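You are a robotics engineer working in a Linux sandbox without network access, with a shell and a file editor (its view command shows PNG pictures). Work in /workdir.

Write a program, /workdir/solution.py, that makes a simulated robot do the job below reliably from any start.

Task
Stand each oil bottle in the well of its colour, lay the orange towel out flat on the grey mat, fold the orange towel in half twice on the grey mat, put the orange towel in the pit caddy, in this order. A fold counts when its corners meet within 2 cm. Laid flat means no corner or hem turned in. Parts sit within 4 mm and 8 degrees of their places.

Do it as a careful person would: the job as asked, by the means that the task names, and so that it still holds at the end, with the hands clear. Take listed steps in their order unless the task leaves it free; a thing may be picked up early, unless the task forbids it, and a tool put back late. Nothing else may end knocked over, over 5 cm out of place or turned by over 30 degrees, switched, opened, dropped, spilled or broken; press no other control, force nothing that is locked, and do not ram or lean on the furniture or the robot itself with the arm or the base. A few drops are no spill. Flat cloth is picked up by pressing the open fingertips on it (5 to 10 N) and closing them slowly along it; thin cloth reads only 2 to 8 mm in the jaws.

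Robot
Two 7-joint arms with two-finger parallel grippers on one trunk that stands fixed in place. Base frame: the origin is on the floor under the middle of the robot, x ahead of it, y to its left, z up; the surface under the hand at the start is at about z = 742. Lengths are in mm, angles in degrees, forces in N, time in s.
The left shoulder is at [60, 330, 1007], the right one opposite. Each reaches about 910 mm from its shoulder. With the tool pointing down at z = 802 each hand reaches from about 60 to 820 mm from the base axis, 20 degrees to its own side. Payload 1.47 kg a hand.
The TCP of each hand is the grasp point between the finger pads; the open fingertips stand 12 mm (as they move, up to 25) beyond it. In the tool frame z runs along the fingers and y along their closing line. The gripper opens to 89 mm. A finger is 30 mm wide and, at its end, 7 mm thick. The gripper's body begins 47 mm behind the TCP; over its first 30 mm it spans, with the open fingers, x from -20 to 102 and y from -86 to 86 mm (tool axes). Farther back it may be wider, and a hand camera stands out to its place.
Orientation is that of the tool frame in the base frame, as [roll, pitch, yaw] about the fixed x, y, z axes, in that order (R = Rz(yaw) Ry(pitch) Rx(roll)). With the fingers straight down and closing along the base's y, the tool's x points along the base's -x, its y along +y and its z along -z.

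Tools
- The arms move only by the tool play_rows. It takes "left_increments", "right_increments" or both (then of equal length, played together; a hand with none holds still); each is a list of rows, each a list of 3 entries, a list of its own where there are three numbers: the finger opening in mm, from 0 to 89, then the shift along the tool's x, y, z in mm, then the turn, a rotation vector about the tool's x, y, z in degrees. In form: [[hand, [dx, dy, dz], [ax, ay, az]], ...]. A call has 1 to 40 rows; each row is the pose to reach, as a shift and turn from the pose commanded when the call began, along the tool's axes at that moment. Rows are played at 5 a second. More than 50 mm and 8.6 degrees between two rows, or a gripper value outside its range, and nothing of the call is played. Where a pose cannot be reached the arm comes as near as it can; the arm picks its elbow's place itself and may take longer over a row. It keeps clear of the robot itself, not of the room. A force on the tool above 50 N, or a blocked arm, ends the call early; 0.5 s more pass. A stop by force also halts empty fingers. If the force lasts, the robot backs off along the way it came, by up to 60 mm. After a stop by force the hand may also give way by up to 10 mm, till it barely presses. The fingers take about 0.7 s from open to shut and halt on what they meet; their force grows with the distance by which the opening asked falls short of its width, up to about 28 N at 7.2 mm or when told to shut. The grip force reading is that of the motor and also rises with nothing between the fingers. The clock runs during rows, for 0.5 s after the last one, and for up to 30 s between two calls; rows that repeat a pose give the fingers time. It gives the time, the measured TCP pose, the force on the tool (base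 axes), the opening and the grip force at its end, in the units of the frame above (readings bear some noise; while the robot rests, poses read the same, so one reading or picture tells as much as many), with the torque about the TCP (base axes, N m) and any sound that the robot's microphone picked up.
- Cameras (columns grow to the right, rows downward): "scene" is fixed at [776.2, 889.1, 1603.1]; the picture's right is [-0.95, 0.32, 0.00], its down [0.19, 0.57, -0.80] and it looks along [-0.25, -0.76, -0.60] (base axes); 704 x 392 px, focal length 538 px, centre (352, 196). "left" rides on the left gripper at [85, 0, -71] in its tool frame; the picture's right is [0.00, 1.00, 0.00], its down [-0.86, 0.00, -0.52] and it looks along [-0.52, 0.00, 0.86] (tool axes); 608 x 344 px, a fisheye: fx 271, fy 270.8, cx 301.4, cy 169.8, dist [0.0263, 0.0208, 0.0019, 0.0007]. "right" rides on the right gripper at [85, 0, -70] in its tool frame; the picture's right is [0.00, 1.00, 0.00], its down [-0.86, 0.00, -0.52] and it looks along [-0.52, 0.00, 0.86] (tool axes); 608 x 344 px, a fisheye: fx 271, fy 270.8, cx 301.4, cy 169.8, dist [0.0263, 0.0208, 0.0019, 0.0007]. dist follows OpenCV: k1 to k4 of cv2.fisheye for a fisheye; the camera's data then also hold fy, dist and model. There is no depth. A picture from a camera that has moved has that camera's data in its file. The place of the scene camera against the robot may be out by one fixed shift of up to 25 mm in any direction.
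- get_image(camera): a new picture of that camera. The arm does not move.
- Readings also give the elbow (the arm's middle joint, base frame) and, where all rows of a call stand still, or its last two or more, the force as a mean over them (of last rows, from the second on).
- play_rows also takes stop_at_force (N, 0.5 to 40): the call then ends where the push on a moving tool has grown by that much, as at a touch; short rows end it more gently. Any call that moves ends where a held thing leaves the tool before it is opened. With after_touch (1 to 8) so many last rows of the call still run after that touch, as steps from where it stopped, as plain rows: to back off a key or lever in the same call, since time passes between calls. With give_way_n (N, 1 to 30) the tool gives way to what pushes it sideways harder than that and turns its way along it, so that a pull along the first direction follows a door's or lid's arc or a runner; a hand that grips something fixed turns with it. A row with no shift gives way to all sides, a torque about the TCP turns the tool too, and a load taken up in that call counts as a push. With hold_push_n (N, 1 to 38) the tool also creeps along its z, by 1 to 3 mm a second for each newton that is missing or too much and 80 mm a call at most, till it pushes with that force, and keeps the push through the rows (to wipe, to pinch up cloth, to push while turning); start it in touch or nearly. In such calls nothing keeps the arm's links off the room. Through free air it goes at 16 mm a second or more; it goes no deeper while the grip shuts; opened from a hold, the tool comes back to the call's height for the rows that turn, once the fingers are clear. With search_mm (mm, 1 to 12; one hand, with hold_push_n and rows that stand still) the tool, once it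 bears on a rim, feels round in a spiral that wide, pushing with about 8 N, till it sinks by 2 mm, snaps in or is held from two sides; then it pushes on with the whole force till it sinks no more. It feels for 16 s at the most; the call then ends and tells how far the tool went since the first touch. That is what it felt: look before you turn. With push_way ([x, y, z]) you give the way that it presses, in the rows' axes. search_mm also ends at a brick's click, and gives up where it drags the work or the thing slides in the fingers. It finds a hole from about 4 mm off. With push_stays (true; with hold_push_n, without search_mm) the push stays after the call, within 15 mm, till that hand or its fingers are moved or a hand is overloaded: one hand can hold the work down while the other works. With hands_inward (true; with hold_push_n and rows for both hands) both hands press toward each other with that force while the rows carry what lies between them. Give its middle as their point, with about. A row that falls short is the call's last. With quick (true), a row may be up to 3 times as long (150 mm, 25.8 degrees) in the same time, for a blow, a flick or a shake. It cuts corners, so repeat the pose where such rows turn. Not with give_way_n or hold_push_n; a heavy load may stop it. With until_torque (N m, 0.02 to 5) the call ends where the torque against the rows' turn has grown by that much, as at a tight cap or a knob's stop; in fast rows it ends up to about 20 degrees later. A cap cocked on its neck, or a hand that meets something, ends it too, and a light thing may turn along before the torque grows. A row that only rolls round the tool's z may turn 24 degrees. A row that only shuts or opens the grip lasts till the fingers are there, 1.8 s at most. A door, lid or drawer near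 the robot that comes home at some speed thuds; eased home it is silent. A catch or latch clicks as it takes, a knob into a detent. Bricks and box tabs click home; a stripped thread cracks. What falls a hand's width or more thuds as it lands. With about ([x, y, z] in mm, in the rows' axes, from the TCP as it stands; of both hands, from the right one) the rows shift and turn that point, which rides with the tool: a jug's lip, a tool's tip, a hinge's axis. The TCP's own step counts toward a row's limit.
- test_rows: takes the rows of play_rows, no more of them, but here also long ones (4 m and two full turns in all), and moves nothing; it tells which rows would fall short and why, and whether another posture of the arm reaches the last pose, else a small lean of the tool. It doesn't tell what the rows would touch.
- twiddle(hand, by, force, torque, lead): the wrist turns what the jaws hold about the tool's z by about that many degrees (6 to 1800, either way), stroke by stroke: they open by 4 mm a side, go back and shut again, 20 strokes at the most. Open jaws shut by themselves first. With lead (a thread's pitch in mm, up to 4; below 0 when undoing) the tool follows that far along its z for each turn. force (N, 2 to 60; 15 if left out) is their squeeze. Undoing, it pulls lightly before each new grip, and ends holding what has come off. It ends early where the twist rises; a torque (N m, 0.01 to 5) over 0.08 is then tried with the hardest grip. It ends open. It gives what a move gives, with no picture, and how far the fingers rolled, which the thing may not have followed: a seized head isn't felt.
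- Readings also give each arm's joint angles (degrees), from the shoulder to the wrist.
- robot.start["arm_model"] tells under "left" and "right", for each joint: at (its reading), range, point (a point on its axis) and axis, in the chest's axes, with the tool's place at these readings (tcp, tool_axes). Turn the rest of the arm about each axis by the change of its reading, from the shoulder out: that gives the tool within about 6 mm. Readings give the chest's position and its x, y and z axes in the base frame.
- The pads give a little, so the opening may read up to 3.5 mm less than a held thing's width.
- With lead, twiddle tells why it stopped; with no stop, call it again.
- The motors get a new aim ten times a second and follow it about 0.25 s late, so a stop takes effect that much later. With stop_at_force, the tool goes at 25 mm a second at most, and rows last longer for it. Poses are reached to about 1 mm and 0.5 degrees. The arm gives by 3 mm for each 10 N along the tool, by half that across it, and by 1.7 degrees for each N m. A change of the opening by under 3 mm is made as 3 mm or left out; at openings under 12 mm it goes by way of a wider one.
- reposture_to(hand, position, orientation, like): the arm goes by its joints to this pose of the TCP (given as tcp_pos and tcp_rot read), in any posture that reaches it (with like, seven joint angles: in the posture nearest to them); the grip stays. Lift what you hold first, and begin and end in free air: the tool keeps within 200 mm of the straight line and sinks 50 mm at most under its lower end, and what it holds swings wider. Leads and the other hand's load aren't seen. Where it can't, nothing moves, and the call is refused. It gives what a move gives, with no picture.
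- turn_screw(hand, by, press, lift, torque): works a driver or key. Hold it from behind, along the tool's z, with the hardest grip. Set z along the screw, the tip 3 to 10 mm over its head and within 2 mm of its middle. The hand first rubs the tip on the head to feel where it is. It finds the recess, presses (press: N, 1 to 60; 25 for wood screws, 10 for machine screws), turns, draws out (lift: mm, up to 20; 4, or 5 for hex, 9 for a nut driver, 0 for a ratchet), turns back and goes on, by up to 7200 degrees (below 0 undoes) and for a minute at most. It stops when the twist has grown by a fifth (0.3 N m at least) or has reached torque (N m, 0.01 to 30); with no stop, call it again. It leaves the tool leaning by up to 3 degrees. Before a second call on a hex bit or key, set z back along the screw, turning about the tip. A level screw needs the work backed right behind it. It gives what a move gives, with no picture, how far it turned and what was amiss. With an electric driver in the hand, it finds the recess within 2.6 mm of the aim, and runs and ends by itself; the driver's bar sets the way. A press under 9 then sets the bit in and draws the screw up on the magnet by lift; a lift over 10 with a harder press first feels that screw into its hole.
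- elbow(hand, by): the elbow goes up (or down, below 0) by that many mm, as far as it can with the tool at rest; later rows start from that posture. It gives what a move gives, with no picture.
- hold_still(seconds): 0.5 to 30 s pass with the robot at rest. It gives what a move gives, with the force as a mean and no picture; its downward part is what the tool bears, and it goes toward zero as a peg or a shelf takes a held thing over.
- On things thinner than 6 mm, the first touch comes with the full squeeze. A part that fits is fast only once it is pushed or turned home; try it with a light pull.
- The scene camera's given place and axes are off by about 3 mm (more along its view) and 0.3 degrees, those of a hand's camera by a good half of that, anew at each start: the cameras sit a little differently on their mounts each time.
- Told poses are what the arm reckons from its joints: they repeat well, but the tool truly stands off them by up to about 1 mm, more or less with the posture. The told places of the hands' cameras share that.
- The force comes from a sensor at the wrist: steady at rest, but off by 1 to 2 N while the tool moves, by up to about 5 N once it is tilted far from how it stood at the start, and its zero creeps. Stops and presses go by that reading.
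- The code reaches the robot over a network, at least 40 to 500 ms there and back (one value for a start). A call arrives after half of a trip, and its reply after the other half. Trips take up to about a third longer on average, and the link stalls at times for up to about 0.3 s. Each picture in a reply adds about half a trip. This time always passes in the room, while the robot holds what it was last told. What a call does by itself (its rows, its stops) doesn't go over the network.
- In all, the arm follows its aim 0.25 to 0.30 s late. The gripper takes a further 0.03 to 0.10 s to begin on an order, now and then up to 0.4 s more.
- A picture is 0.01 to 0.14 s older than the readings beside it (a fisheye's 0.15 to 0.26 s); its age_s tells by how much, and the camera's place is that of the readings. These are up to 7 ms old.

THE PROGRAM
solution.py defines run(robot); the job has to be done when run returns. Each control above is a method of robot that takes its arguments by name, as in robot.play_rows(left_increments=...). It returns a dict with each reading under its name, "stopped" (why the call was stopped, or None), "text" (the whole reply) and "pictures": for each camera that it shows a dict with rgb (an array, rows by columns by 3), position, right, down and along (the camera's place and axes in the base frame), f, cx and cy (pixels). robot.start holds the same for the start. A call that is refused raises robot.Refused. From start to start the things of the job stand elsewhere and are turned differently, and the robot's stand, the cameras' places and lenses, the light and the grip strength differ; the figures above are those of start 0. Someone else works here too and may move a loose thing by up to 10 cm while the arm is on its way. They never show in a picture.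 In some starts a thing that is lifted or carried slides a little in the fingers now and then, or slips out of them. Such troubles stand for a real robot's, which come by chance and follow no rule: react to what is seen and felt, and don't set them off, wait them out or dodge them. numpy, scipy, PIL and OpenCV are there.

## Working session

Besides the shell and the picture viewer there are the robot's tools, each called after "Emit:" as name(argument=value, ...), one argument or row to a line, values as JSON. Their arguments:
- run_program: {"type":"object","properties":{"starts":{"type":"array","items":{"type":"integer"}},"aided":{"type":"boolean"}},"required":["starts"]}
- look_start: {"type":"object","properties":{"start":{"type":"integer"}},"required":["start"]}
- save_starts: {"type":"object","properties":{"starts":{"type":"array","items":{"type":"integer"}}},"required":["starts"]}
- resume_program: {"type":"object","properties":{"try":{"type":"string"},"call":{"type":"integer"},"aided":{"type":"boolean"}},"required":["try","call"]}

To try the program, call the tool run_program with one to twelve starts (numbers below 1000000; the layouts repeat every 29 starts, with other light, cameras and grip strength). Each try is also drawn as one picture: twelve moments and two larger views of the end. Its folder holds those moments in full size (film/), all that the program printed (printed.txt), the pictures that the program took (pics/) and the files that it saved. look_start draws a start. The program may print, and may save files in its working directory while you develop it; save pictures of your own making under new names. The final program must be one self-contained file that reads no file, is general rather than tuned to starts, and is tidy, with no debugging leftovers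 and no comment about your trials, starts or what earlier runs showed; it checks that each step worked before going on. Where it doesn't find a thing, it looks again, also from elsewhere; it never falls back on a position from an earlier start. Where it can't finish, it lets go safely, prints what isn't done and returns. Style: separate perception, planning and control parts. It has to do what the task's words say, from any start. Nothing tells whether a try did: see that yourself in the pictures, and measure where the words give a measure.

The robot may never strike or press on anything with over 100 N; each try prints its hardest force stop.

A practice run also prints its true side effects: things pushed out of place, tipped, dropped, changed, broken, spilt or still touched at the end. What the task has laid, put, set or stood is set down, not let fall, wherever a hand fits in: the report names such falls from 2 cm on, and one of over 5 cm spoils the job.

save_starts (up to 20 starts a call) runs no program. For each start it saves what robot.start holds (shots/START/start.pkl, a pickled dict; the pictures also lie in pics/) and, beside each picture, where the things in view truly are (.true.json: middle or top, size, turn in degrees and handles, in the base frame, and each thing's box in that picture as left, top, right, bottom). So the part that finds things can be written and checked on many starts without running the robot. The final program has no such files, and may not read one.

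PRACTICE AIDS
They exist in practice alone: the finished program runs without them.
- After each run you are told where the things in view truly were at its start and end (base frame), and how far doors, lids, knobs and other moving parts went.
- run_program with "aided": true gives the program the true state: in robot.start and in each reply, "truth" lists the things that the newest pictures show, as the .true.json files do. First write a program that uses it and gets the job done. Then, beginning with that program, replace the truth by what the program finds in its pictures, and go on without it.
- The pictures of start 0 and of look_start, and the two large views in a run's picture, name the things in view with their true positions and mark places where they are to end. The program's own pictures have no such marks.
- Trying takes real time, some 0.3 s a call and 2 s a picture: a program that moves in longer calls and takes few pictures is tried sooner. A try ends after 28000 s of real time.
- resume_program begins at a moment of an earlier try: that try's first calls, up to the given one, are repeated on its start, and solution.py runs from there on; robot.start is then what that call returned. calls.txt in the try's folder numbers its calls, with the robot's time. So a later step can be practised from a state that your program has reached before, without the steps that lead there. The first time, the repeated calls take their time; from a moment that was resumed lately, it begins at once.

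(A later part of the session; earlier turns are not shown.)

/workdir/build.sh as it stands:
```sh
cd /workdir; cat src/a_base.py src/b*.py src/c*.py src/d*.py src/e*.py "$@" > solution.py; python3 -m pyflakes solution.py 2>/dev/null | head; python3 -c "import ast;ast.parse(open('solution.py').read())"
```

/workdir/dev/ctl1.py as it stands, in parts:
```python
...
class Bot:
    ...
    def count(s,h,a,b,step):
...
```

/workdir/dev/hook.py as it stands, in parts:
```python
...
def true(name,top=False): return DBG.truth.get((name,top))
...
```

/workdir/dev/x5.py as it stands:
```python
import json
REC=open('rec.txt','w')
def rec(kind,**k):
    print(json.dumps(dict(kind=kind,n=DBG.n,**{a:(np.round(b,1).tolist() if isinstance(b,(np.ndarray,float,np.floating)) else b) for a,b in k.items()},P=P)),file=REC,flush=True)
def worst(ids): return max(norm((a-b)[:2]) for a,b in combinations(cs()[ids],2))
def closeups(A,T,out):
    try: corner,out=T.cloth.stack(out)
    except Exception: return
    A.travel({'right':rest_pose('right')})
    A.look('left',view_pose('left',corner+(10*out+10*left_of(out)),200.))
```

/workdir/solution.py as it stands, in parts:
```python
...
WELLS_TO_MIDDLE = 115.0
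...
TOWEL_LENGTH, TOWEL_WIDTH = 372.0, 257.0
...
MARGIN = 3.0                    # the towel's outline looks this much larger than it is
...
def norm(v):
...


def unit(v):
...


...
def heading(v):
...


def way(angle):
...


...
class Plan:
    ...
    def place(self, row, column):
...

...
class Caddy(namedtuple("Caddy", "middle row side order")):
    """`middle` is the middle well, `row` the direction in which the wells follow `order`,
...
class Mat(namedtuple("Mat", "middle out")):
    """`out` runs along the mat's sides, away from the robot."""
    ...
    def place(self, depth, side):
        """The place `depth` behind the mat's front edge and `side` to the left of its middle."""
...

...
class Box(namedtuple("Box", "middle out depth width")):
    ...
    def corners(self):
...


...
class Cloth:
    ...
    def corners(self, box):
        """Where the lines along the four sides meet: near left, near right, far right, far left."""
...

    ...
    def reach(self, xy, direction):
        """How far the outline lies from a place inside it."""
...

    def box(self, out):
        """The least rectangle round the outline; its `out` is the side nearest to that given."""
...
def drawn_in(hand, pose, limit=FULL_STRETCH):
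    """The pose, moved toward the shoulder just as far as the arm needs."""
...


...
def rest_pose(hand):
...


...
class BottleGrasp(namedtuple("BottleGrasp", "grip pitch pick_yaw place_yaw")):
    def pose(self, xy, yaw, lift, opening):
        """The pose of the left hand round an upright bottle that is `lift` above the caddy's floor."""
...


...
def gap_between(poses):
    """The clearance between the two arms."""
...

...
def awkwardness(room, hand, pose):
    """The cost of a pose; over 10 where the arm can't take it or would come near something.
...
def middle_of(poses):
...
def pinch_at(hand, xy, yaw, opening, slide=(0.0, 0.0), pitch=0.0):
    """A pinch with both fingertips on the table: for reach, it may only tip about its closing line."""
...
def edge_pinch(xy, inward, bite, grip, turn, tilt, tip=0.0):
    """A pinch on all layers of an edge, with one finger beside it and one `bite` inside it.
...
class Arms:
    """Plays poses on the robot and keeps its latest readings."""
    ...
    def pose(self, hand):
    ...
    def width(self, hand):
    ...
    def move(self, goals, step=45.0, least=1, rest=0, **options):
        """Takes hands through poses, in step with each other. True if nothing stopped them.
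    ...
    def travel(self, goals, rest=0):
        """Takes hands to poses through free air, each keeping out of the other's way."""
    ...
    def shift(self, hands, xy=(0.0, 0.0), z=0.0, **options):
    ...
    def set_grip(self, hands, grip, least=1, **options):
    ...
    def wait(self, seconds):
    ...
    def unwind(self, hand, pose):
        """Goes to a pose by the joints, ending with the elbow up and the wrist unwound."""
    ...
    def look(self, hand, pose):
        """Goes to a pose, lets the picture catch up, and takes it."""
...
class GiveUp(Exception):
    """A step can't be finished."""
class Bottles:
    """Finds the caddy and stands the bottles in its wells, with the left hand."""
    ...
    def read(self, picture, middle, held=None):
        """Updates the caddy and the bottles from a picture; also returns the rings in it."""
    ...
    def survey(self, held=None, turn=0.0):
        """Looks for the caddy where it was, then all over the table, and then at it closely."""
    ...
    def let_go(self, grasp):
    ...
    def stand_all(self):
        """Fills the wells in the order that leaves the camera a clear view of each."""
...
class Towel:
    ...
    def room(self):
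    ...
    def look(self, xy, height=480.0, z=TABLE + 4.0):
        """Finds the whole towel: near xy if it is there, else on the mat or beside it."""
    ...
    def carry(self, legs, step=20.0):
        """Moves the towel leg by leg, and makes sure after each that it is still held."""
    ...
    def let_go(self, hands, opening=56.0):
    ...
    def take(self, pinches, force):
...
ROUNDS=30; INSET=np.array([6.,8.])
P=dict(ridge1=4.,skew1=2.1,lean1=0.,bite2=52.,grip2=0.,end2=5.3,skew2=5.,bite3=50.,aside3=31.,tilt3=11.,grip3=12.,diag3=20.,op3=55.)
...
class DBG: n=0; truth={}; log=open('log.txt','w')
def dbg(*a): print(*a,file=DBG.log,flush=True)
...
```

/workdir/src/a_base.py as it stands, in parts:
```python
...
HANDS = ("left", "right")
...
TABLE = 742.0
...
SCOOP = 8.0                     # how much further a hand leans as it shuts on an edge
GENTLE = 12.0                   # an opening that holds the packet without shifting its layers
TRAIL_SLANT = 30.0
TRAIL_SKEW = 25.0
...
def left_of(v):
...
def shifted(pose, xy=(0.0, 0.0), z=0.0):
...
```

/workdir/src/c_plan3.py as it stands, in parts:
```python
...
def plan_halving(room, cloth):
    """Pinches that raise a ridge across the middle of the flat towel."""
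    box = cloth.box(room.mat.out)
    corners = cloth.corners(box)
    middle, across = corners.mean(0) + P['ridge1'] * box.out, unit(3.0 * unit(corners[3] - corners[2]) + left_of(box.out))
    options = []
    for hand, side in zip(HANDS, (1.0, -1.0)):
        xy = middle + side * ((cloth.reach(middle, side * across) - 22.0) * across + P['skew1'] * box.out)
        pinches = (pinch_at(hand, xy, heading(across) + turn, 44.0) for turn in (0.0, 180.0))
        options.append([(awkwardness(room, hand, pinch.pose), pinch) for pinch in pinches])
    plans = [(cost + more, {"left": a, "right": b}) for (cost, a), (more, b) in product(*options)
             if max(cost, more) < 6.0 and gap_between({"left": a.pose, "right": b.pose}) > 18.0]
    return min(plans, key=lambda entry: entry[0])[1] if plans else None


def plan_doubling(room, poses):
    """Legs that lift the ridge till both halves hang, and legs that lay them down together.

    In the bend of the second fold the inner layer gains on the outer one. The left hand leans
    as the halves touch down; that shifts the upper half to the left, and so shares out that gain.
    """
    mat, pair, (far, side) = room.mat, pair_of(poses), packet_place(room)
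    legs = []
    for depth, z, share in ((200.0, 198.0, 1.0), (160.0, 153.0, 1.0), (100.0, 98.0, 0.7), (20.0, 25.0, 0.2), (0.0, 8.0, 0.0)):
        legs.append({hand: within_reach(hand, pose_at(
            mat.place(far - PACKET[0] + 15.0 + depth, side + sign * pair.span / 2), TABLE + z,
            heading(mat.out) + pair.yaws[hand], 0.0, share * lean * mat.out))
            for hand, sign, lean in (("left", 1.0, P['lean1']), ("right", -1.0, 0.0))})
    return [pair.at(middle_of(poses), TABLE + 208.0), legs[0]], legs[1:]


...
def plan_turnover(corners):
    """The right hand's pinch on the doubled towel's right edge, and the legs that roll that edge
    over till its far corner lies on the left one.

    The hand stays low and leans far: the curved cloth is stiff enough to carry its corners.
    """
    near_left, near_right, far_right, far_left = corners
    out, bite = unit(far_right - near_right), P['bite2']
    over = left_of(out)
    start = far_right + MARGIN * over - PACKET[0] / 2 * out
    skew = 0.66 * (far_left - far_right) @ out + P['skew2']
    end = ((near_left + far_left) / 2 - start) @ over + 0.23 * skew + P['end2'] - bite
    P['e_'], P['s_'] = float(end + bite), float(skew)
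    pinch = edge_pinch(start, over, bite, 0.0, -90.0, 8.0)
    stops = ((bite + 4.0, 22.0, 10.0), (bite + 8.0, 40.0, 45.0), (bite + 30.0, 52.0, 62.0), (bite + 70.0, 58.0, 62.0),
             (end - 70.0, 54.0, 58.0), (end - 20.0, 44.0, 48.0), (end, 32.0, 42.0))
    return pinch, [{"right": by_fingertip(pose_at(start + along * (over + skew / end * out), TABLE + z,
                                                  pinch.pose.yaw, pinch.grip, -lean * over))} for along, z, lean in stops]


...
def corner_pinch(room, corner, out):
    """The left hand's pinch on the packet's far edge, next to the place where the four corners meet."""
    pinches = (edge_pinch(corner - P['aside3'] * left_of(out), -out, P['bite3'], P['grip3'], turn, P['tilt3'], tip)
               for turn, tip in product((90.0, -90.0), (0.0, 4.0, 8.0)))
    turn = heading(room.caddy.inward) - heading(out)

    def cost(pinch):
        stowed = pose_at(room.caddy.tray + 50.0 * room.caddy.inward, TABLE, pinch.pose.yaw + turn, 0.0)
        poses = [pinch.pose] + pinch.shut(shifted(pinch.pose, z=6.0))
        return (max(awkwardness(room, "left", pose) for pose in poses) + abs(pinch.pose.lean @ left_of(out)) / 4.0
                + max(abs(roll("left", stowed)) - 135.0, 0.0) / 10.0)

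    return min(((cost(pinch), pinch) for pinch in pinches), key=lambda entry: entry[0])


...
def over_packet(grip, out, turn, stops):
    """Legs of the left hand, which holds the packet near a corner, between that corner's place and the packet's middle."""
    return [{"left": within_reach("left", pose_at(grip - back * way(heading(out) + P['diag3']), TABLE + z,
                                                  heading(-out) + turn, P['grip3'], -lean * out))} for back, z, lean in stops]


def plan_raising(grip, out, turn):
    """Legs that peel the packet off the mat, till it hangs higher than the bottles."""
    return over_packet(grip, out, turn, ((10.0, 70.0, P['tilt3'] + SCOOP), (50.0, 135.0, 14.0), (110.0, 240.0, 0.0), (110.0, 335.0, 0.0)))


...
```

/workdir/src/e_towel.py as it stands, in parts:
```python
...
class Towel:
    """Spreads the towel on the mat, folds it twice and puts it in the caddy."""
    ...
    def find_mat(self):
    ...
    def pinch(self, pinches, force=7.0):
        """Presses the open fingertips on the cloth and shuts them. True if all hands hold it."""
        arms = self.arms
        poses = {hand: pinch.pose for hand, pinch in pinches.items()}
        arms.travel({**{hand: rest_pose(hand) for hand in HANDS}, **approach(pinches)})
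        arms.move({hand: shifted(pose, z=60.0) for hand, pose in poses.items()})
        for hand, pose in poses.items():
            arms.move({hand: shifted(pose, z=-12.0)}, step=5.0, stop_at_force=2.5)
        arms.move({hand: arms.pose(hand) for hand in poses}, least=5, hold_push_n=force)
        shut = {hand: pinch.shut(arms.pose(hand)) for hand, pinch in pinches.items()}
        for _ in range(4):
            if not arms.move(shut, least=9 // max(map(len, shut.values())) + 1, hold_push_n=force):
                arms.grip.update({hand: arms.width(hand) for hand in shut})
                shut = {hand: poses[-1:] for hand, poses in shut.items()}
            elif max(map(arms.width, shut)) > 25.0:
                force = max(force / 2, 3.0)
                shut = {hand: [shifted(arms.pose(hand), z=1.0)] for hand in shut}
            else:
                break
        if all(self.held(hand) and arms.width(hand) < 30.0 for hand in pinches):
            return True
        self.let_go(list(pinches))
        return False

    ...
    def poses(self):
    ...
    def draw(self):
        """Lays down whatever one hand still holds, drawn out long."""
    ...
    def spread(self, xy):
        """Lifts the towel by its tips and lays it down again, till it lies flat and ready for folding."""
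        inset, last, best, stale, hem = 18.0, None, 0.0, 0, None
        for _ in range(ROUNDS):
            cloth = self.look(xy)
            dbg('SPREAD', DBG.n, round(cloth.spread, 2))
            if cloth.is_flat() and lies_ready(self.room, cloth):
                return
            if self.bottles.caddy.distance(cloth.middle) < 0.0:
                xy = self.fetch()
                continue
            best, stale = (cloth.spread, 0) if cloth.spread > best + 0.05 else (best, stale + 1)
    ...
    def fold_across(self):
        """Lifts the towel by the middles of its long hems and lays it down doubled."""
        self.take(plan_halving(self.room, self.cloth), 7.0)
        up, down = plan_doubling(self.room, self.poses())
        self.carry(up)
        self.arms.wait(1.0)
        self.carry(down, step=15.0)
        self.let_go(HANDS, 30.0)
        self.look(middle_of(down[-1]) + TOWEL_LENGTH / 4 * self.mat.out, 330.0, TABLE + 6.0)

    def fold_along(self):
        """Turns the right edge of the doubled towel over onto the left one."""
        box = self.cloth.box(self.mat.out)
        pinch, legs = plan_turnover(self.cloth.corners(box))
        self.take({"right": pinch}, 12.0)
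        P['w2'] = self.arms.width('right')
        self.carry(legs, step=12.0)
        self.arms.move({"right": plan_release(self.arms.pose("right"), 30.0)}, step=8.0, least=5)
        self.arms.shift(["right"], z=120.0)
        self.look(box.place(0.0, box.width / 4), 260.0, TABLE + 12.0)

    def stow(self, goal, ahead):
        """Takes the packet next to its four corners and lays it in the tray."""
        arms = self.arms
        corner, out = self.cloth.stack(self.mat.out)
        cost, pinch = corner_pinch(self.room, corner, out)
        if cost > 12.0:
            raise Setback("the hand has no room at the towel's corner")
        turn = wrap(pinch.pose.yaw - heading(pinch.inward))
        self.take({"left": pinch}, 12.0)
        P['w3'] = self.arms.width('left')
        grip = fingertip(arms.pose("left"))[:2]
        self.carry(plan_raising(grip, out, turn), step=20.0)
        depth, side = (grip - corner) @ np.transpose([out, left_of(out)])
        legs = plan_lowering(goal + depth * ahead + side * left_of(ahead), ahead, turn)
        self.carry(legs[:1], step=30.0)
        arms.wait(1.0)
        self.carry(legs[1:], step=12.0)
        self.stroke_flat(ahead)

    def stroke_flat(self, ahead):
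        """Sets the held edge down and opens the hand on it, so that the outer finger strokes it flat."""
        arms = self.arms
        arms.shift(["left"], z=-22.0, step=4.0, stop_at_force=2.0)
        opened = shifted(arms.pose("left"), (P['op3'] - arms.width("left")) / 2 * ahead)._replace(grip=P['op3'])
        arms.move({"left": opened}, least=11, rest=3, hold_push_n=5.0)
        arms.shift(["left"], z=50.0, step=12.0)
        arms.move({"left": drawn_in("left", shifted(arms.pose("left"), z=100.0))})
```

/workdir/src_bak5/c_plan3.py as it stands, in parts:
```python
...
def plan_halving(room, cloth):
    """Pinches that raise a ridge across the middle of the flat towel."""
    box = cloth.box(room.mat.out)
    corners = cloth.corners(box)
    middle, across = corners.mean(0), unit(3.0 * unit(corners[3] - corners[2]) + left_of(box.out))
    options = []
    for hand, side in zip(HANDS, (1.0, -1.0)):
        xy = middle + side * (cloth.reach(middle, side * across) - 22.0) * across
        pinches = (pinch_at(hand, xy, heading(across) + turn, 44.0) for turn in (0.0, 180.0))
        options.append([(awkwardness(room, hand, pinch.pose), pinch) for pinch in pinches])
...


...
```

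View /workdir/pics/m.png

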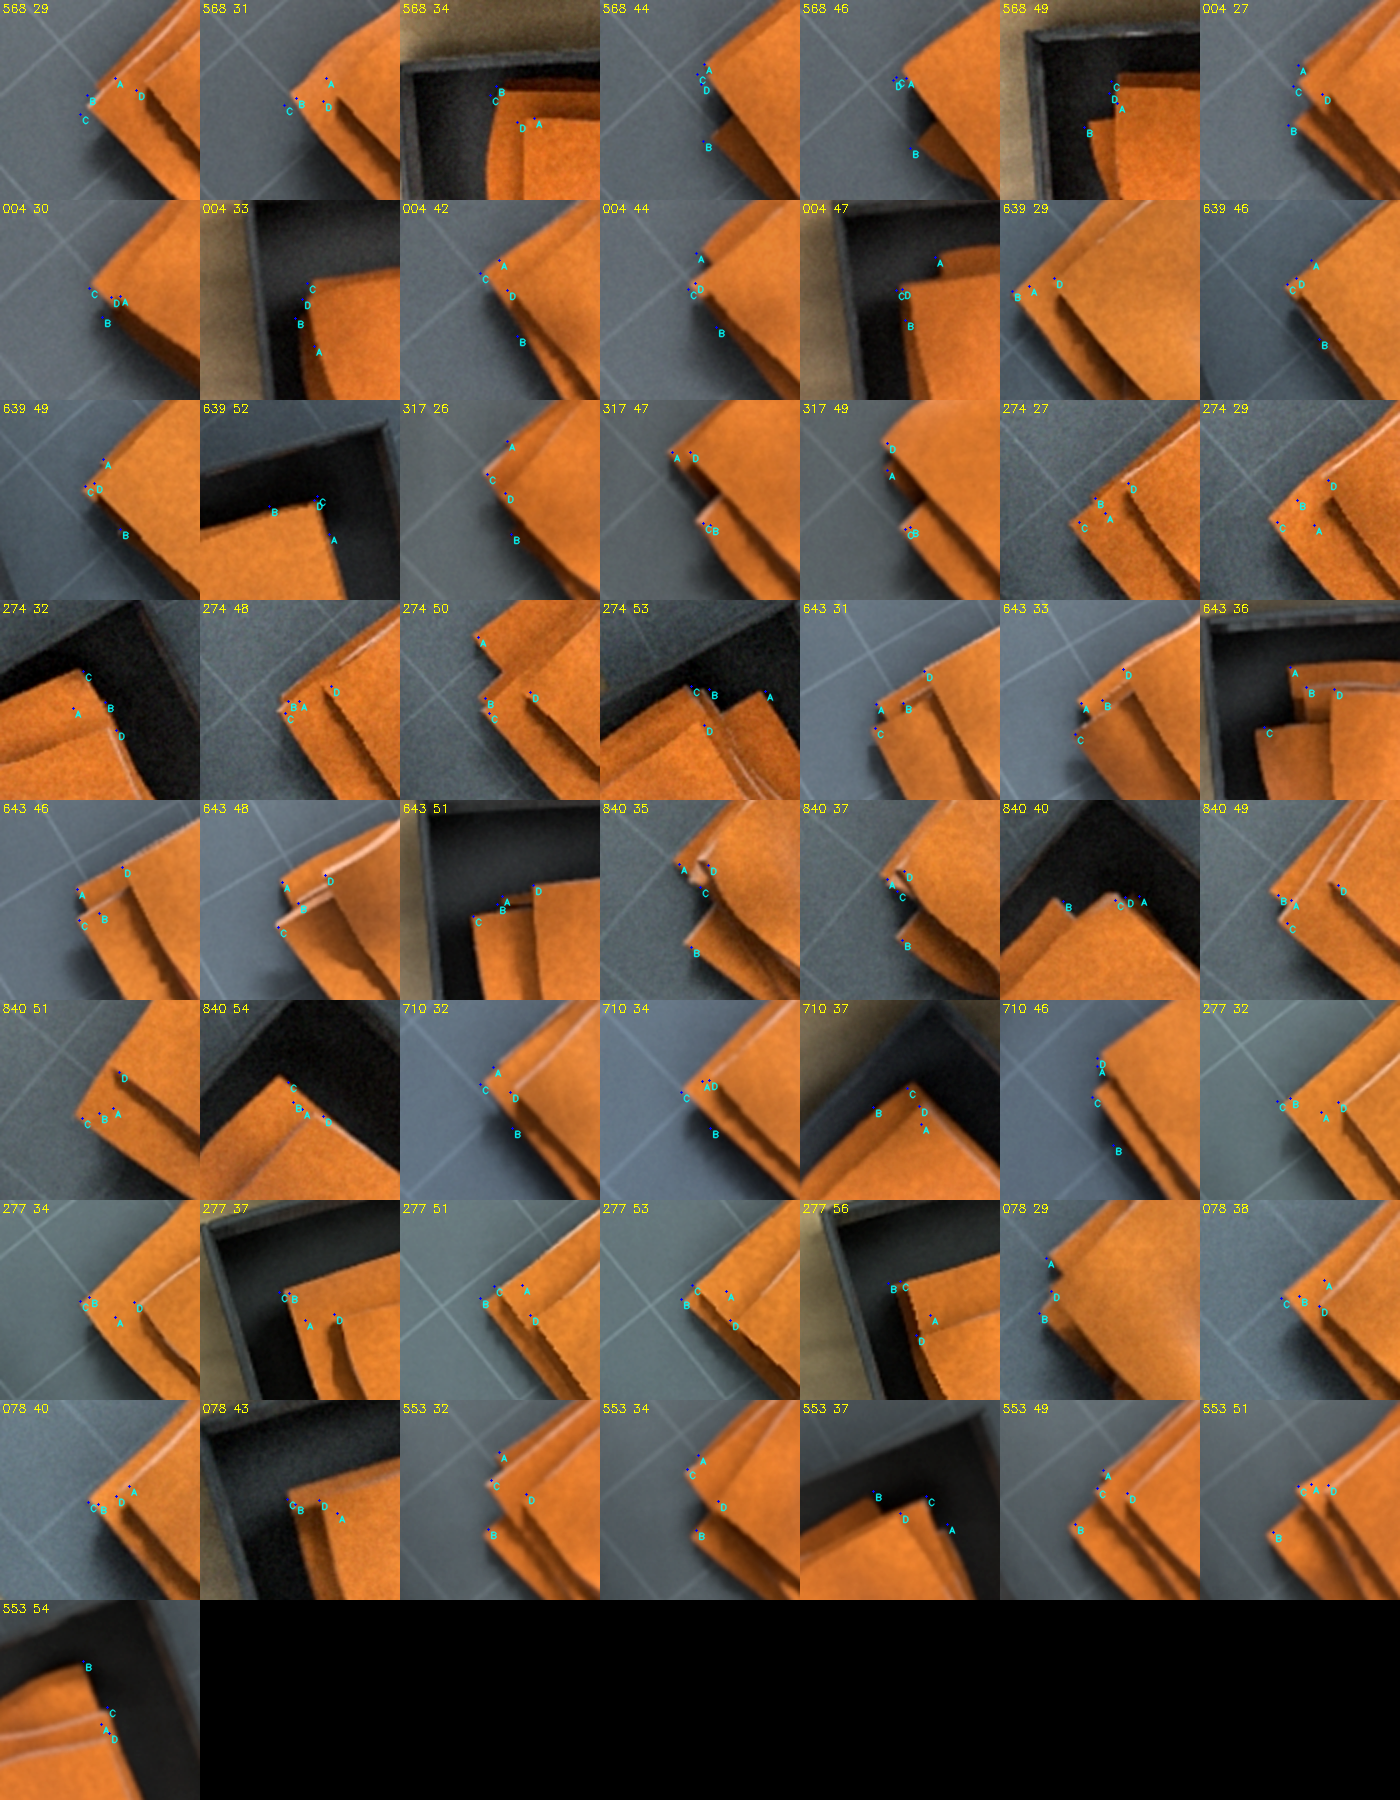

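```bash
cd /workdir; rm -rf src_bak6; cp -r src src_bak6
python - <<'E'
import re
def sub(f,a,b,n=1):
    s=open(f).read(); assert s.count(a)>=1,(f,a); open(f,'w').write(s.replace(a,b) if n==0 else s.replace(a,b,n))
f='src/c_plan3.py'
sub(f," + P['ridge1'] * box.out","")
sub(f,"xy = middle + side * ((cloth.reach(middle, side * across) - 22.0) * across + P['skew1'] * box.out)","xy = middle + side * (cloth.reach(middle, side * across) - 22.0) * across")
sub(f,"def plan_doubling(room, poses):","def plan_doubling(room, poses, leans):")
sub(f,"share * lean * mat.out))\n            for hand, sign, lean in ((\"left\", 1.0, P['lean1']), (\"right\", -1.0, 0.0))})","share * lean * mat.out))\n            for hand, sign, lean in zip(HANDS, (1.0, -1.0), leans)})")
sub(f,"P['bite2']","52.0"); sub(f,"P['skew2']","6.4"); sub(f,"P['end2']","5.3")
sub(f,"    P['e_'], P['s_'] = float(end + bite), float(skew)\n","")
sub(f,"corner - P['aside3'] * left_of(out), -out, P['bite3'], P['grip3'], turn, P['tilt3'], tip)","corner - 31.0 * left_of(out), -out, CORNER_BITE, GENTLE, turn, 11.0, tip)")
sub(f,"P['diag3']","20.0"); sub(f,"P['grip3']","GENTLE"); sub(f,"P['tilt3'] + SCOOP","19.0")
f='src/e_towel.py'
sub(f,"        P['w2'] = self.arms.width('right')\n",""); sub(f,"        P['w3'] = self.arms.width('left')\n","")
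sub(f,"(P['op3'] - arms.width(\"left\")) / 2 * ahead)._replace(grip=P['op3'])","(opening - arms.width(\"left\")) / 2 * ahead)._replace(grip=opening)")
sub(f,"        arms = self.arms\n        arms.shift([\"left\"], z=-22.0","        arms, opening = self.arms, CORNER_BITE + 5.0\n        arms.shift([\"left\"], z=-22.0")
sub(f,"plan_doubling(self.room, self.poses())","plan_doubling(self.room, self.poses(), (65.0, 0.0))")
sub(f,"range(ROUNDS)","range(30)")
sub('src/a_base.py',"TRAIL_SLANT = 30.0","CORNER_BITE = 57.0              # how much of the packet's edge the hand takes to carry it\nTRAIL_SLANT = 30.0")
E
cat > src/f_run.py <<'E'


def clear_hands(arms):
    """Lowers whatever the hands still hold, lets go of it and takes them away."""
    for hand in HANDS:
        if arms.grip[hand] <= GENTLE and arms.width(hand) > 1.5:
            arms.shift([hand], z=TABLE - arms.pose(hand).pos[2], step=5.0, stop_at_force=3.0)
            arms.set_grip([hand], 56.0, least=3)
        if arms.pose(hand).pos[2] < TABLE + 150.0:
            arms.move({hand: drawn_in(hand, shifted(arms.pose(hand), z=150.0))}, step=25.0)
    arms.travel({hand: rest_pose(hand) for hand in HANDS})


def run(robot):
    arms = Arms(robot)
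    bottles = Bottles(arms)
    towel = Towel(arms, bottles)
    for hand in reversed(HANDS):
        arms.unwind(hand, rest_pose(hand))
    try:
        bottles.stand_all()
        towel.find_mat()
        towel.put_away()
    except GiveUp as reason:
        print(f"Not done: {reason}.")
    clear_hands(arms)
E
cat >> src/e_towel.py <<'E'

    def put_away(self):
        xy = self.mat.place(100.0, 400.0)
        for _ in range(4):
            self.spread(xy)
            try:
                self.fold_across()
                self.fold_along()
                self.bottles.survey()
                caddy = self.bottles.caddy
                self.stow(caddy.tray + 90.0 * caddy.inward + 72.0 * left_of(caddy.inward), caddy.inward)
                return
            except Setback:
                xy = self.draw()
        raise GiveUp("the towel could not be folded")
E
cat > final.sh <<'E'
# builds solution.py without development lines
cat src/a_base.py src/b*.py src/c*.py src/d*.py src/e*.py src/f*.py | grep -v '^ *dbg(' > solution.py
python -c "import ast;ast.parse(open('solution.py').read())"; grep -n "dbg\|DBG\|P\['" solution.py
E
cat build.sh; sh final.sh; python -c "import solution"
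```

```text
cd /workdir; cat src/a_base.py src/b*.py src/c*.py src/d*.py src/e*.py "$@" > solution.py; python3 -m pyflakes solution.py 2>/dev/null | head; python3 -c "import ast;ast.parse(open('solution.py').read())"
```

Emit:
run_program(
  starts=[310007],
)

```text
start 310007: the program ran to its end; ended at 530 s after 259 calls; force stops 0; side effects: none; picture: runs/083_start310007/film.png
truly, at the start (base frame, mm): pit caddy middle [671.0, 30.0, 761.0], turned -21.0 degrees; green capped oil middle [705.0, -38.0, 793.0], turned -21.0 degrees; yellow capped oil middle [601.0, 2.0, 793.0], turned -21.0 degrees; red capped oil middle [697.0, 19.0, 793.0], turned -21.0 degrees; blue capped oil middle [653.0, -18.0, 793.0], turned -21.0 degrees; purple capped oil middle [644.0, 38.0, 793.0], turned -21.0 degrees; orange towel middle [379.0, 120.0, 761.0], its own corners [[393.0, 127.0, 743.0], [472.0, 178.0, 758.0], [411.0, 195.0, 755.0], [423.0, -12.0, 743.0]], 28% lying open; grey mat top [565.0, -255.0, 741.0], turned 90.0 degrees; pit caddy top [678.0, 49.0, 745.0], turned 159.0 degrees; red tape gun middle [724.0, 302.0, 769.0], turned 10.0 degrees
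truly, at the end (base frame, mm): pit caddy middle [671.0, 30.0, 761.0], turned -21.0 degrees; green capped oil middle [565.0, -51.0, 793.0], turned -11.0 degrees; yellow capped oil middle [598.0, -63.0, 793.0], turned -20.0 degrees; red capped oil middle [631.0, -76.0, 793.0], turned -15.0 degrees; blue capped oil middle [663.0, -89.0, 793.0], turned -9.0 degrees; purple capped oil middle [698.0, -101.0, 793.0], turned -14.0 degrees; orange towel middle [684.0, 54.0, 759.0], its own corners [[656.0, 149.0, 773.0], [656.0, 142.0, 748.0], [649.0, 149.0, 752.0], [649.0, 152.0, 760.0]], 26% lying open; grey mat top [565.0, -255.0, 741.0], turned 90.0 degrees; pit caddy top [678.0, 49.0, 745.0], turned 159.0 degrees; folded club t-shirt middle [445.0, -605.0, 771.0], turned -89.0 degrees; brown spares carton right bottom flap middle [599.0, 465.0, 744.0], turned to -0.0 degrees (shut 90.0, open 0.0); brown spares carton back bottom flap middle [595.0, 495.0, 751.0], turned to 0.0 degrees (shut 90.0, open 0.0); folded club t-shirt middle [455.0, -600.0, 750.0], turned -91.0 degrees; brown spares carton right wall middle [682.0, 465.0, 744.0], turned to 2.0 degrees (shut 90.0, open 0.0); brown spares carton back wall middle [682.0, 495.0, 751.0], turned to 178.0 degrees (shut 90.0, open 0.0); red tape gun middle [724.0, 302.0, 769.0], turned 10.0 degrees
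truly, parts that move: brown spares carton back bottom flap turns from 90 (shut) to 0 (open) degrees: 0 at the start, 0 to 0 on the way, 0 at the end; brown spares carton right bottom flap turns from 90 (shut) to 0 (open) degrees: -0 at the start, -0 to -0 on the way, -0 at the end; brown spares carton right wall turns from 90 (shut) to 0 (open) degrees: 2 at the start, 2 to 2 on the way, 2 at the end; brown spares carton back wall turns from 90 (shut) to 0 (open) degrees: 178 at the start, 178 to 178 on the way, 178 at the end; brown spares carton front bottom flap turns from 90 (shut) to 0 (open) degrees: 0 at the start, 0 to 0 on the way, 0 at the end; brown spares carton back top flap turns from 90 (shut) to 0 (open) degrees: 0 at the start, 0 to 0 on the way, 0 at the end; brown spares carton right top flap turns from 90 (shut) to 0 (open) degrees: -0 at the start, -0 to -0 on the way, -0 at the end
```

```bash
cd /workdir; cp solution.py fallback1.py
cat > dev/x3.py <<'E'
P={}
def cs(): return np.array(true('orange towel')['own_corners'],float)
def iv(v): return '(%s)'%','.join('%d'%round(x) for x in v)
def size(T,out=None):
    box=T.cloth.box(T.mat.out if out is None else out); return f'[{DBG.n}] {box.depth:.0f}x{box.width:.0f}'
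def setup(robot,caddy,mat):
    A=Arms(robot); B=Bottles(A); T=Towel(A,B); T.mat=A.mat=Mat(np.array(mat,float),way(0.))
    inward=way(caddy[2]+90.); row=-left_of(inward)
    B.caddy=Caddy(np.array(caddy[:2])-WELLS_TO_MIDDLE*inward,row,1,('green','yellow','red','blue','purple'))
    return A,B,T
def offs(ids,out):
    c=cs()[ids]; return (c[:,:2]-c[0,:2])@np.array([out,left_of(out)]).T
def stack(ids,out=way(0.)):
    c=cs()[ids]; e=offs(ids,out); dbg('IDS',DBG.n,ids)
    return ' '.join(n+iv(v) for n,v in zip('BCD',e[1:]))+f" max {max(norm((a-b)[:2]) for a,b in combinations(c,2)):.0f}"
def order():
    c=cs(); o=sorted(range(4),key=lambda i:c[i,0]); a,d=sorted(o[:2],key=lambda i:-c[i,1]); b,cc=sorted(o[2:],key=lambda i:-c[i,1]); return [a,b,cc,d]
def order1():
    c=cs(); o=sorted(range(4),key=lambda i:-c[i,1]); a,b=sorted(o[:2],key=lambda i:c[i,2]); d,cc=sorted(o[2:],key=lambda i:c[i,2]); return [a,b,cc,d]
def one(ids,T):
    out=T.cloth.box(T.mat.out).out; e=offs(ids,out); return f'BA{iv(e[1])} CD{iv(e[2]-e[3])} {size(T)} hd{heading(out):.0f}'
E
cat > dev/e84.py <<'E'
def plan_fold_edge(room,cloth,kind,bite):
    box=cloth.box(room.mat.out); nl,nr,_,_=cloth.corners(box); across=unit(nl-nr); out=-left_of(across); options=[]
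    for hand,xy in zip(HANDS,(nl-24.*across,nr+24.*across)):
        xy=xy+MARGIN*out
        if kind=='edge': ps=[edge_pinch(xy,out,bite,0.,turn,8.) for turn in (90.,-90.)]
        else: ps=[pinch_at(hand,xy+(bite-9.)/2*out,heading(across)+turn,bite+9.) for turn in (0.,180.)]
        options.append([(awkwardness(room,hand,p.pose),p) for p in ps])
    plans=[(c+m,{'left':a,'right':b}) for (c,a),(m,b) in product(*options) if gap_between({'left':a.pose,'right':b.pose})>18.]
    return min(plans,key=lambda e:e[0])[1]
def relay(T,kind,bite,leans):
    T.take(plan_fold_edge(T.room,T.cloth,kind,bite),10.)
    w=[T.arms.width(h) for h in HANDS]
    up,down=plan_doubling(T.room,T.poses(),leans)
    T.carry(up); T.arms.wait(1.); T.carry(down,step=15.); T.let_go(HANDS,30.)
    T.look(middle_of(down[-1])+TOWEL_LENGTH/4*T.mat.out,330.,TABLE+6.)
    return w
def run(robot):
    A,B,T=setup(robot,(678,102,78),(615,-155))
    T.look(T.mat.place(230.,0.)); ids=order()
    T.fold_across(); print('first',one(ids,T))
    for kind,bite,leans in (('edge',30.,(0.,0.)),('edge',30.,(65.,0.)),('edge',30.,(0.,65.)),('mid',30.,(0.,0.)),('mid',30.,(65.,0.)),('mid',30.,(0.,65.))):
        t=A.reading['time']
        try: w=relay(T,kind,bite,leans); print(kind,bite,leans,w,one(ids,T),round(A.reading['time']-t))
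        except Setback as e: print(kind,e); T.let_go(HANDS); T.look(T.cloth.middle,330.,TABLE+6.); print(one(ids,T))
E
sh build.sh dev/x3.py dev/x5.py dev/e84.py dev/hook.py
```

```text
(no output)
```

Emit:
resume_program(
  try="080_start543800",
  call=171,
  aided=true,
)

```text
start 543800: the program ran to its end; ended at 619 s after 162 calls; force stops 0; side effects: none; picture: runs/084_start543800/film.png
truly, at the start (base frame, mm): pit caddy middle [678.0, 102.0, 761.0], turned 78.0 degrees; green capped oil middle [740.0, 146.0, 792.0], turned 78.0 degrees; yellow capped oil middle [718.0, 37.0, 794.0], turned 78.0 degrees; red capped oil middle [686.0, 129.0, 792.0], turned 78.0 degrees; blue capped oil middle [729.0, 92.0, 793.0], turned 78.0 degrees; purple capped oil middle [674.0, 74.0, 793.0], turned 78.0 degrees; orange towel middle [418.0, 245.0, 761.0], its own corners [[423.0, 201.0, 743.0], [518.0, 280.0, 748.0], [478.0, 308.0, 784.0], [381.0, 90.0, 761.0]], 29% lying open; grey mat top [615.0, -155.0, 741.0], turned 90.0 degrees; pit caddy top [658.0, 106.0, 745.0], turned -102.0 degrees
truly, at the end (base frame, mm): pit caddy middle [678.0, 102.0, 761.0], turned 78.0 degrees; green capped oil middle [775.0, 10.0, 794.0], turned 93.0 degrees; yellow capped oil middle [782.0, 44.0, 793.0], turned 91.0 degrees; red capped oil middle [790.0, 79.0, 793.0], turned 87.0 degrees; blue capped oil middle [797.0, 113.0, 793.0], turned 90.0 degrees; purple capped oil middle [803.0, 149.0, 792.0], turned 90.0 degrees; orange towel middle [486.0, -173.0, 748.0], its own corners [[588.0, -311.0, 753.0], [561.0, -63.0, 744.0], [532.0, -29.0, 744.0], [561.0, -283.0, 751.0]], 56% lying open; grey mat top [615.0, -155.0, 741.0], turned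 90.0 degrees; pit caddy top [658.0, 106.0, 745.0], turned -102.0 degrees; brown spares carton right bottom flap middle [650.0, 565.0, 744.0], turned to -0.0 degrees (shut 90.0, open 0.0); brown spares carton back bottom flap middle [646.0, 595.0, 751.0], turned to 0.0 degrees (shut 90.0, open 0.0); folded club t-shirt middle [495.0, -505.0, 771.0], turned -89.0 degrees; red tape gun middle [774.0, 402.0, 769.0], turned 10.0 degrees; folded club t-shirt middle [505.0, -501.0, 750.0], turned -91.0 degrees; brown spares carton right wall middle [732.0, 565.0, 744.0], turned to 2.0 degrees (shut 90.0, open 0.0); brown spares carton back wall middle [732.0, 595.0, 751.0], turned to 178.0 degrees (shut 90.0, open 0.0)
truly, parts that move: brown spares carton right bottom flap turns from 90 (shut) to 0 (open) degrees: -0 at the start, -0 to -0 on the way, -0 at the end; brown spares carton back bottom flap turns from 90 (shut) to 0 (open) degrees: 0 at the start, 0 to 0 on the way, 0 at the end; brown spares carton right wall turns from 90 (shut) to 0 (open) degrees: 2 at the start, 2 to 2 on the way, 2 at the end; brown spares carton back wall turns from 90 (shut) to 0 (open) degrees: 178 at the start, 178 to 178 on the way, 178 at the end
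first BA(3,10) CD(16,9) [3] 194x268 hd0
edge 30.0 (0.0, 0.0) [8.4, 6.4] BA(-1,12) CD(6,11) [5] 194x270 hd-1 44
edge 30.0 (65.0, 0.0) [11.6, 11.9] BA(-9,13) CD(3,12) [7] 187x272 hd-2 44
edge 30.0 (0.0, 65.0) [8.1, 11.3] BA(-28,17) CD(-4,15) [9] 195x273 hd-2 46
mid 30.0 (0.0, 0.0) [8.4, 9.3] BA(-36,23) CD(-7,23) [11] 199x278 hd-2 44
mid 30.0 (65.0, 0.0) [9.6, 11.9] BA(-57,32) CD(-9,34) [14] 206x285 hd-8 57
mid 30.0 (0.0, 65.0) [9.9, 7.5] BA(-28,35) CD(-26,29) [16] 210x283 hd2 52
```

```bash
cd /workdir
python - <<'E'
s=open('dev/e84.py').read()
s=s[:s.index('def run')]
s=s.replace("for hand,xy in zip(HANDS,(nl-24.*across,nr+24.*across)):","for hand,xy,kind,bite in zip(HANDS,(nl-24.*across,nr+24.*across),kind,bite):")
open('dev/x6.py','w').write(s+'''def state(ids,T):
    e=offs(ids,T.cloth.box(T.mat.out).out); return np.array([*e[1],*(e[2]-e[3])])
def first(T,leans):
    T.take(plan_halving(T.room,T.cloth),7.)
    up,down=plan_doubling(T.room,T.poses(),leans)
    T.carry(up); T.arms.wait(1.); T.carry(down,step=15.); T.let_go(HANDS,30.)
    T.look(middle_of(down[-1])+TOWEL_LENGTH/4*T.mat.out,330.,TABLE+6.)
def series(robot,lean,tests):
    A,B,T=setup(robot,(678,102,78),(615,-155))
    T.look(T.mat.place(230.,0.)); ids=order()
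    first(T,lean); print('first',one(ids,T))
    for kind,bite,leans in tests:
        s=state(ids,T)
        try: w=relay(T,kind,bite,leans); print(kind,bite,leans,w,one(ids,T),'d',iv(state(ids,T)-s))
        except Setback as e: print(kind,e); T.let_go(HANDS); T.look(T.cloth.middle,330.,TABLE+6.); print(one(ids,T))
''')
E
cat > dev/e85.py <<'E'
def run(robot):
    M=('mid','mid')
    series(robot,(0.,0.),[(M,(30.,30.),(0.,0.))]*3+[(M,(22.,22.),(0.,0.))]*3+[(M,(40.,40.),(0.,0.))]*3)
E
sh build.sh dev/x3.py dev/x5.py dev/x6.py dev/e85.py dev/hook.py
```

```text
(no output)
```

Emit:
resume_program(
  try="080_start543800",
  call=171,
  aided=true,
)

```text
start 543800: the program ran to its end; ended at 757 s after 227 calls; force stops 0; side effects: none; picture: runs/085_start543800/film.png
truly, at the start (base frame, mm): pit caddy middle [678.0, 102.0, 761.0], turned 78.0 degrees; green capped oil middle [740.0, 146.0, 792.0], turned 78.0 degrees; yellow capped oil middle [718.0, 37.0, 794.0], turned 78.0 degrees; red capped oil middle [686.0, 129.0, 792.0], turned 78.0 degrees; blue capped oil middle [729.0, 92.0, 793.0], turned 78.0 degrees; purple capped oil middle [674.0, 74.0, 793.0], turned 78.0 degrees; orange towel middle [418.0, 245.0, 761.0], its own corners [[423.0, 201.0, 743.0], [518.0, 280.0, 748.0], [478.0, 308.0, 784.0], [381.0, 90.0, 761.0]], 29% lying open; grey mat top [615.0, -155.0, 741.0], turned 90.0 degrees; pit caddy top [658.0, 106.0, 745.0], turned -102.0 degrees
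truly, at the end (base frame, mm): pit caddy middle [678.0, 102.0, 761.0], turned 78.0 degrees; green capped oil middle [775.0, 10.0, 794.0], turned 93.0 degrees; yellow capped oil middle [782.0, 44.0, 793.0], turned 91.0 degrees; red capped oil middle [790.0, 79.0, 793.0], turned 87.0 degrees; blue capped oil middle [797.0, 113.0, 793.0], turned 90.0 degrees; purple capped oil middle [803.0, 149.0, 792.0], turned 90.0 degrees; orange towel middle [474.0, -161.0, 748.0], its own corners [[595.0, -281.0, 744.0], [577.0, -24.0, 744.0], [536.0, -46.0, 750.0], [523.0, -283.0, 750.0]], 56% lying open; grey mat top [615.0, -155.0, 741.0], turned 90.0 degrees; pit caddy top [658.0, 106.0, 745.0], turned -102.0 degrees; folded club t-shirt middle [495.0, -505.0, 771.0], turned -89.0 degrees; brown spares carton right bottom flap middle [650.0, 565.0, 744.0], turned to -0.0 degrees (shut 90.0, open 0.0); brown spares carton back bottom flap middle [646.0, 595.0, 751.0], turned to 0.0 degrees (shut 90.0, open 0.0); folded club t-shirt middle [505.0, -501.0, 750.0], turned -91.0 degrees; red tape gun middle [774.0, 402.0, 769.0], turned 10.0 degrees; brown spares carton right wall middle [732.0, 565.0, 744.0], turned to 2.0 degrees (shut 90.0, open 0.0); brown spares carton back wall middle [732.0, 595.0, 751.0], turned to 178.0 degrees (shut 90.0, open 0.0)
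truly, parts that move: brown spares carton right bottom flap turns from 90 (shut) to 0 (open) degrees: -0 at the start, -0 to -0 on the way, -0 at the end; brown spares carton back bottom flap turns from 90 (shut) to 0 (open) degrees: 0 at the start, 0 to 0 on the way, 0 at the end; brown spares carton right wall turns from 90 (shut) to 0 (open) degrees: 2 at the start, 2 to 2 on the way, 2 at the end; brown spares carton back wall turns from 90 (shut) to 0 (open) degrees: 178 at the start, 178 to 178 on the way, 178 at the end
first BA(10,2) CD(14,2) [3] 195x263 hd0
('mid', 'mid') (30.0, 30.0) (0.0, 0.0) [6.4, 8.7] BA(3,2) CD(5,3) [5] 194x262 hd1 d (-7,0,-9,1)
('mid', 'mid') (30.0, 30.0) (0.0, 0.0) [12.8, 13.3] BA(-11,1) CD(-9,1) [7] 188x263 hd0 d (-14,-1,-14,-2)
('mid', 'mid') (30.0, 30.0) (0.0, 0.0) [8.7, 8.1] BA(-14,2) CD(-11,1) [9] 188x263 hd-1 d (-3,1,-2,0)
('mid', 'mid') (22.0, 22.0) (0.0, 0.0) [5.2, 5.2] BA(-26,2) CD(-26,-1) [11] 200x263 hd1 d (-12,0,-15,-2)
('mid', 'mid') (22.0, 22.0) (0.0, 0.0) [4.9, 4.9] BA(-27,2) CD(-27,1) [13] 202x262 hd0 d (-1,0,-1,2)
('mid', 'mid') (22.0, 22.0) (0.0, 0.0) [4.9, 4.9] BA(-42,11) CD(-26,9) [15] 205x269 hd0 d (-15,9,1,8)
('mid', 'mid') (40.0, 40.0) (0.0, 0.0) [7.5, 9.3] BA(-27,-1) CD(-47,-1) [17] 205x264 hd4 d (15,-12,-21,-10)
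('mid', 'mid') (40.0, 40.0) (0.0, 0.0) [12.5, 8.1] BA(-11,-11) CD(-28,0) [19] 213x259 hd6 d (16,-10,19,1)
('mid', 'mid') (40.0, 40.0) (0.0, 0.0) [11.9, 9.3] BA(-42,-20) CD(-72,1) [22] 216x258 hd3 d (-31,-9,-44,2)
```

```bash
cd /workdir
cat >> dev/x6.py <<'E'
def halving(room,cloth,phi,opening=44.):
    box=cloth.box(room.mat.out); corners=cloth.corners(box)
    middle,across=corners.mean(0),unit(3.0*unit(corners[3]-corners[2])+left_of(box.out)); options=[]
    for hand,side in zip(HANDS,(1.,-1.)):
        xy=middle+side*(cloth.reach(middle,side*across)-22.0)*across
        pinches=(pinch_at(hand,xy,heading(across)+turn+phi,opening) for turn in (0.,180.))
        options.append([(awkwardness(room,hand,p.pose),p) for p in pinches])
    plans=[(c+m,{'left':a,'right':b}) for (c,a),(m,b) in product(*options) if gap_between({'left':a.pose,'right':b.pose})>18.]
    return min(plans,key=lambda e:e[0])[1]
def first2(T,leans,phi,back):
    T.take(halving(T.room,T.cloth,phi),7.)
    poses=T.poses()
    if back: poses={h:p._replace(yaw=p.yaw-phi) for h,p in poses.items()}
    up,down=plan_doubling(T.room,poses,leans)
    T.carry(up); T.arms.wait(1.); T.carry(down,step=15.); T.let_go(HANDS,30.)
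    T.look(middle_of(down[-1])+TOWEL_LENGTH/4*T.mat.out,330.,TABLE+6.)
E
cat > dev/e86.py <<'E'
def run(robot):
    A,B,T=setup(robot,(678,102,78),(615,-155))
    T.look(T.mat.place(230.,0.)); ids=order()
    first2(T,(0.,0.),-14.,True); print('first',one(ids,T))
    T.fold_along(); print(stack(ids))
E
sh build.sh dev/x3.py dev/x5.py dev/x6.py dev/e86.py dev/hook.py
```

```text
(no output)
```

Emit:
resume_program(
  try="080_start543800",
  call=171,
  aided=true,
)

```text
start 543800: the program ran to its end; ended at 357 s after 40 calls; force stops 0; side effects: none; picture: runs/086_start543800/film.png
truly, at the start (base frame, mm): pit caddy middle [678.0, 102.0, 761.0], turned 78.0 degrees; green capped oil middle [740.0, 146.0, 792.0], turned 78.0 degrees; yellow capped oil middle [718.0, 37.0, 794.0], turned 78.0 degrees; red capped oil middle [686.0, 129.0, 792.0], turned 78.0 degrees; blue capped oil middle [729.0, 92.0, 793.0], turned 78.0 degrees; purple capped oil middle [674.0, 74.0, 793.0], turned 78.0 degrees; orange towel middle [418.0, 245.0, 761.0], its own corners [[423.0, 201.0, 743.0], [518.0, 280.0, 748.0], [478.0, 308.0, 784.0], [381.0, 90.0, 761.0]], 29% lying open; grey mat top [615.0, -155.0, 741.0], turned 90.0 degrees; pit caddy top [658.0, 106.0, 745.0], turned -102.0 degrees
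truly, at the end (base frame, mm): pit caddy middle [678.0, 102.0, 761.0], turned 78.0 degrees; green capped oil middle [775.0, 10.0, 794.0], turned 93.0 degrees; yellow capped oil middle [782.0, 44.0, 793.0], turned 91.0 degrees; red capped oil middle [790.0, 79.0, 793.0], turned 87.0 degrees; blue capped oil middle [797.0, 113.0, 793.0], turned 90.0 degrees; purple capped oil middle [803.0, 149.0, 792.0], turned 90.0 degrees; orange towel middle [485.0, -98.0, 754.0], its own corners [[559.0, -35.0, 760.0], [565.0, -47.0, 744.0], [573.0, -29.0, 744.0], [573.0, -32.0, 758.0]], 27% lying open; grey mat top [615.0, -155.0, 741.0], turned 90.0 degrees; pit caddy top [658.0, 106.0, 745.0], turned -102.0 degrees; brown spares carton right bottom flap middle [650.0, 565.0, 744.0], turned to -0.0 degrees (shut 90.0, open 0.0); brown spares carton back bottom flap middle [646.0, 595.0, 751.0], turned to 0.0 degrees (shut 90.0, open 0.0); red tape gun middle [774.0, 402.0, 769.0], turned 10.0 degrees; brown spares carton right wall middle [732.0, 565.0, 744.0], turned to 2.0 degrees (shut 90.0, open 0.0); folded club t-shirt middle [495.0, -505.0, 771.0], turned -89.0 degrees; brown spares carton back wall middle [732.0, 595.0, 751.0], turned to 178.0 degrees (shut 90.0, open 0.0); folded club t-shirt middle [505.0, -501.0, 750.0], turned -91.0 degrees
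truly, parts that move: brown spares carton right bottom flap turns from 90 (shut) to 0 (open) degrees: -0 at the start, -0 to -0 on the way, -0 at the end; brown spares carton back bottom flap turns from 90 (shut) to 0 (open) degrees: 0 at the start, 0 to 0 on the way, 0 at the end; brown spares carton right wall turns from 90 (shut) to 0 (open) degrees: 2 at the start, 2 to 2 on the way, 2 at the end; brown spares carton back wall turns from 90 (shut) to 0 (open) degrees: 178 at the start, 178 to 178 on the way, 178 at the end
first BA(8,19) CD(17,17) [3] 193x277 hd1
B(8,18) C(8,15) D(-6,12) max 20
```

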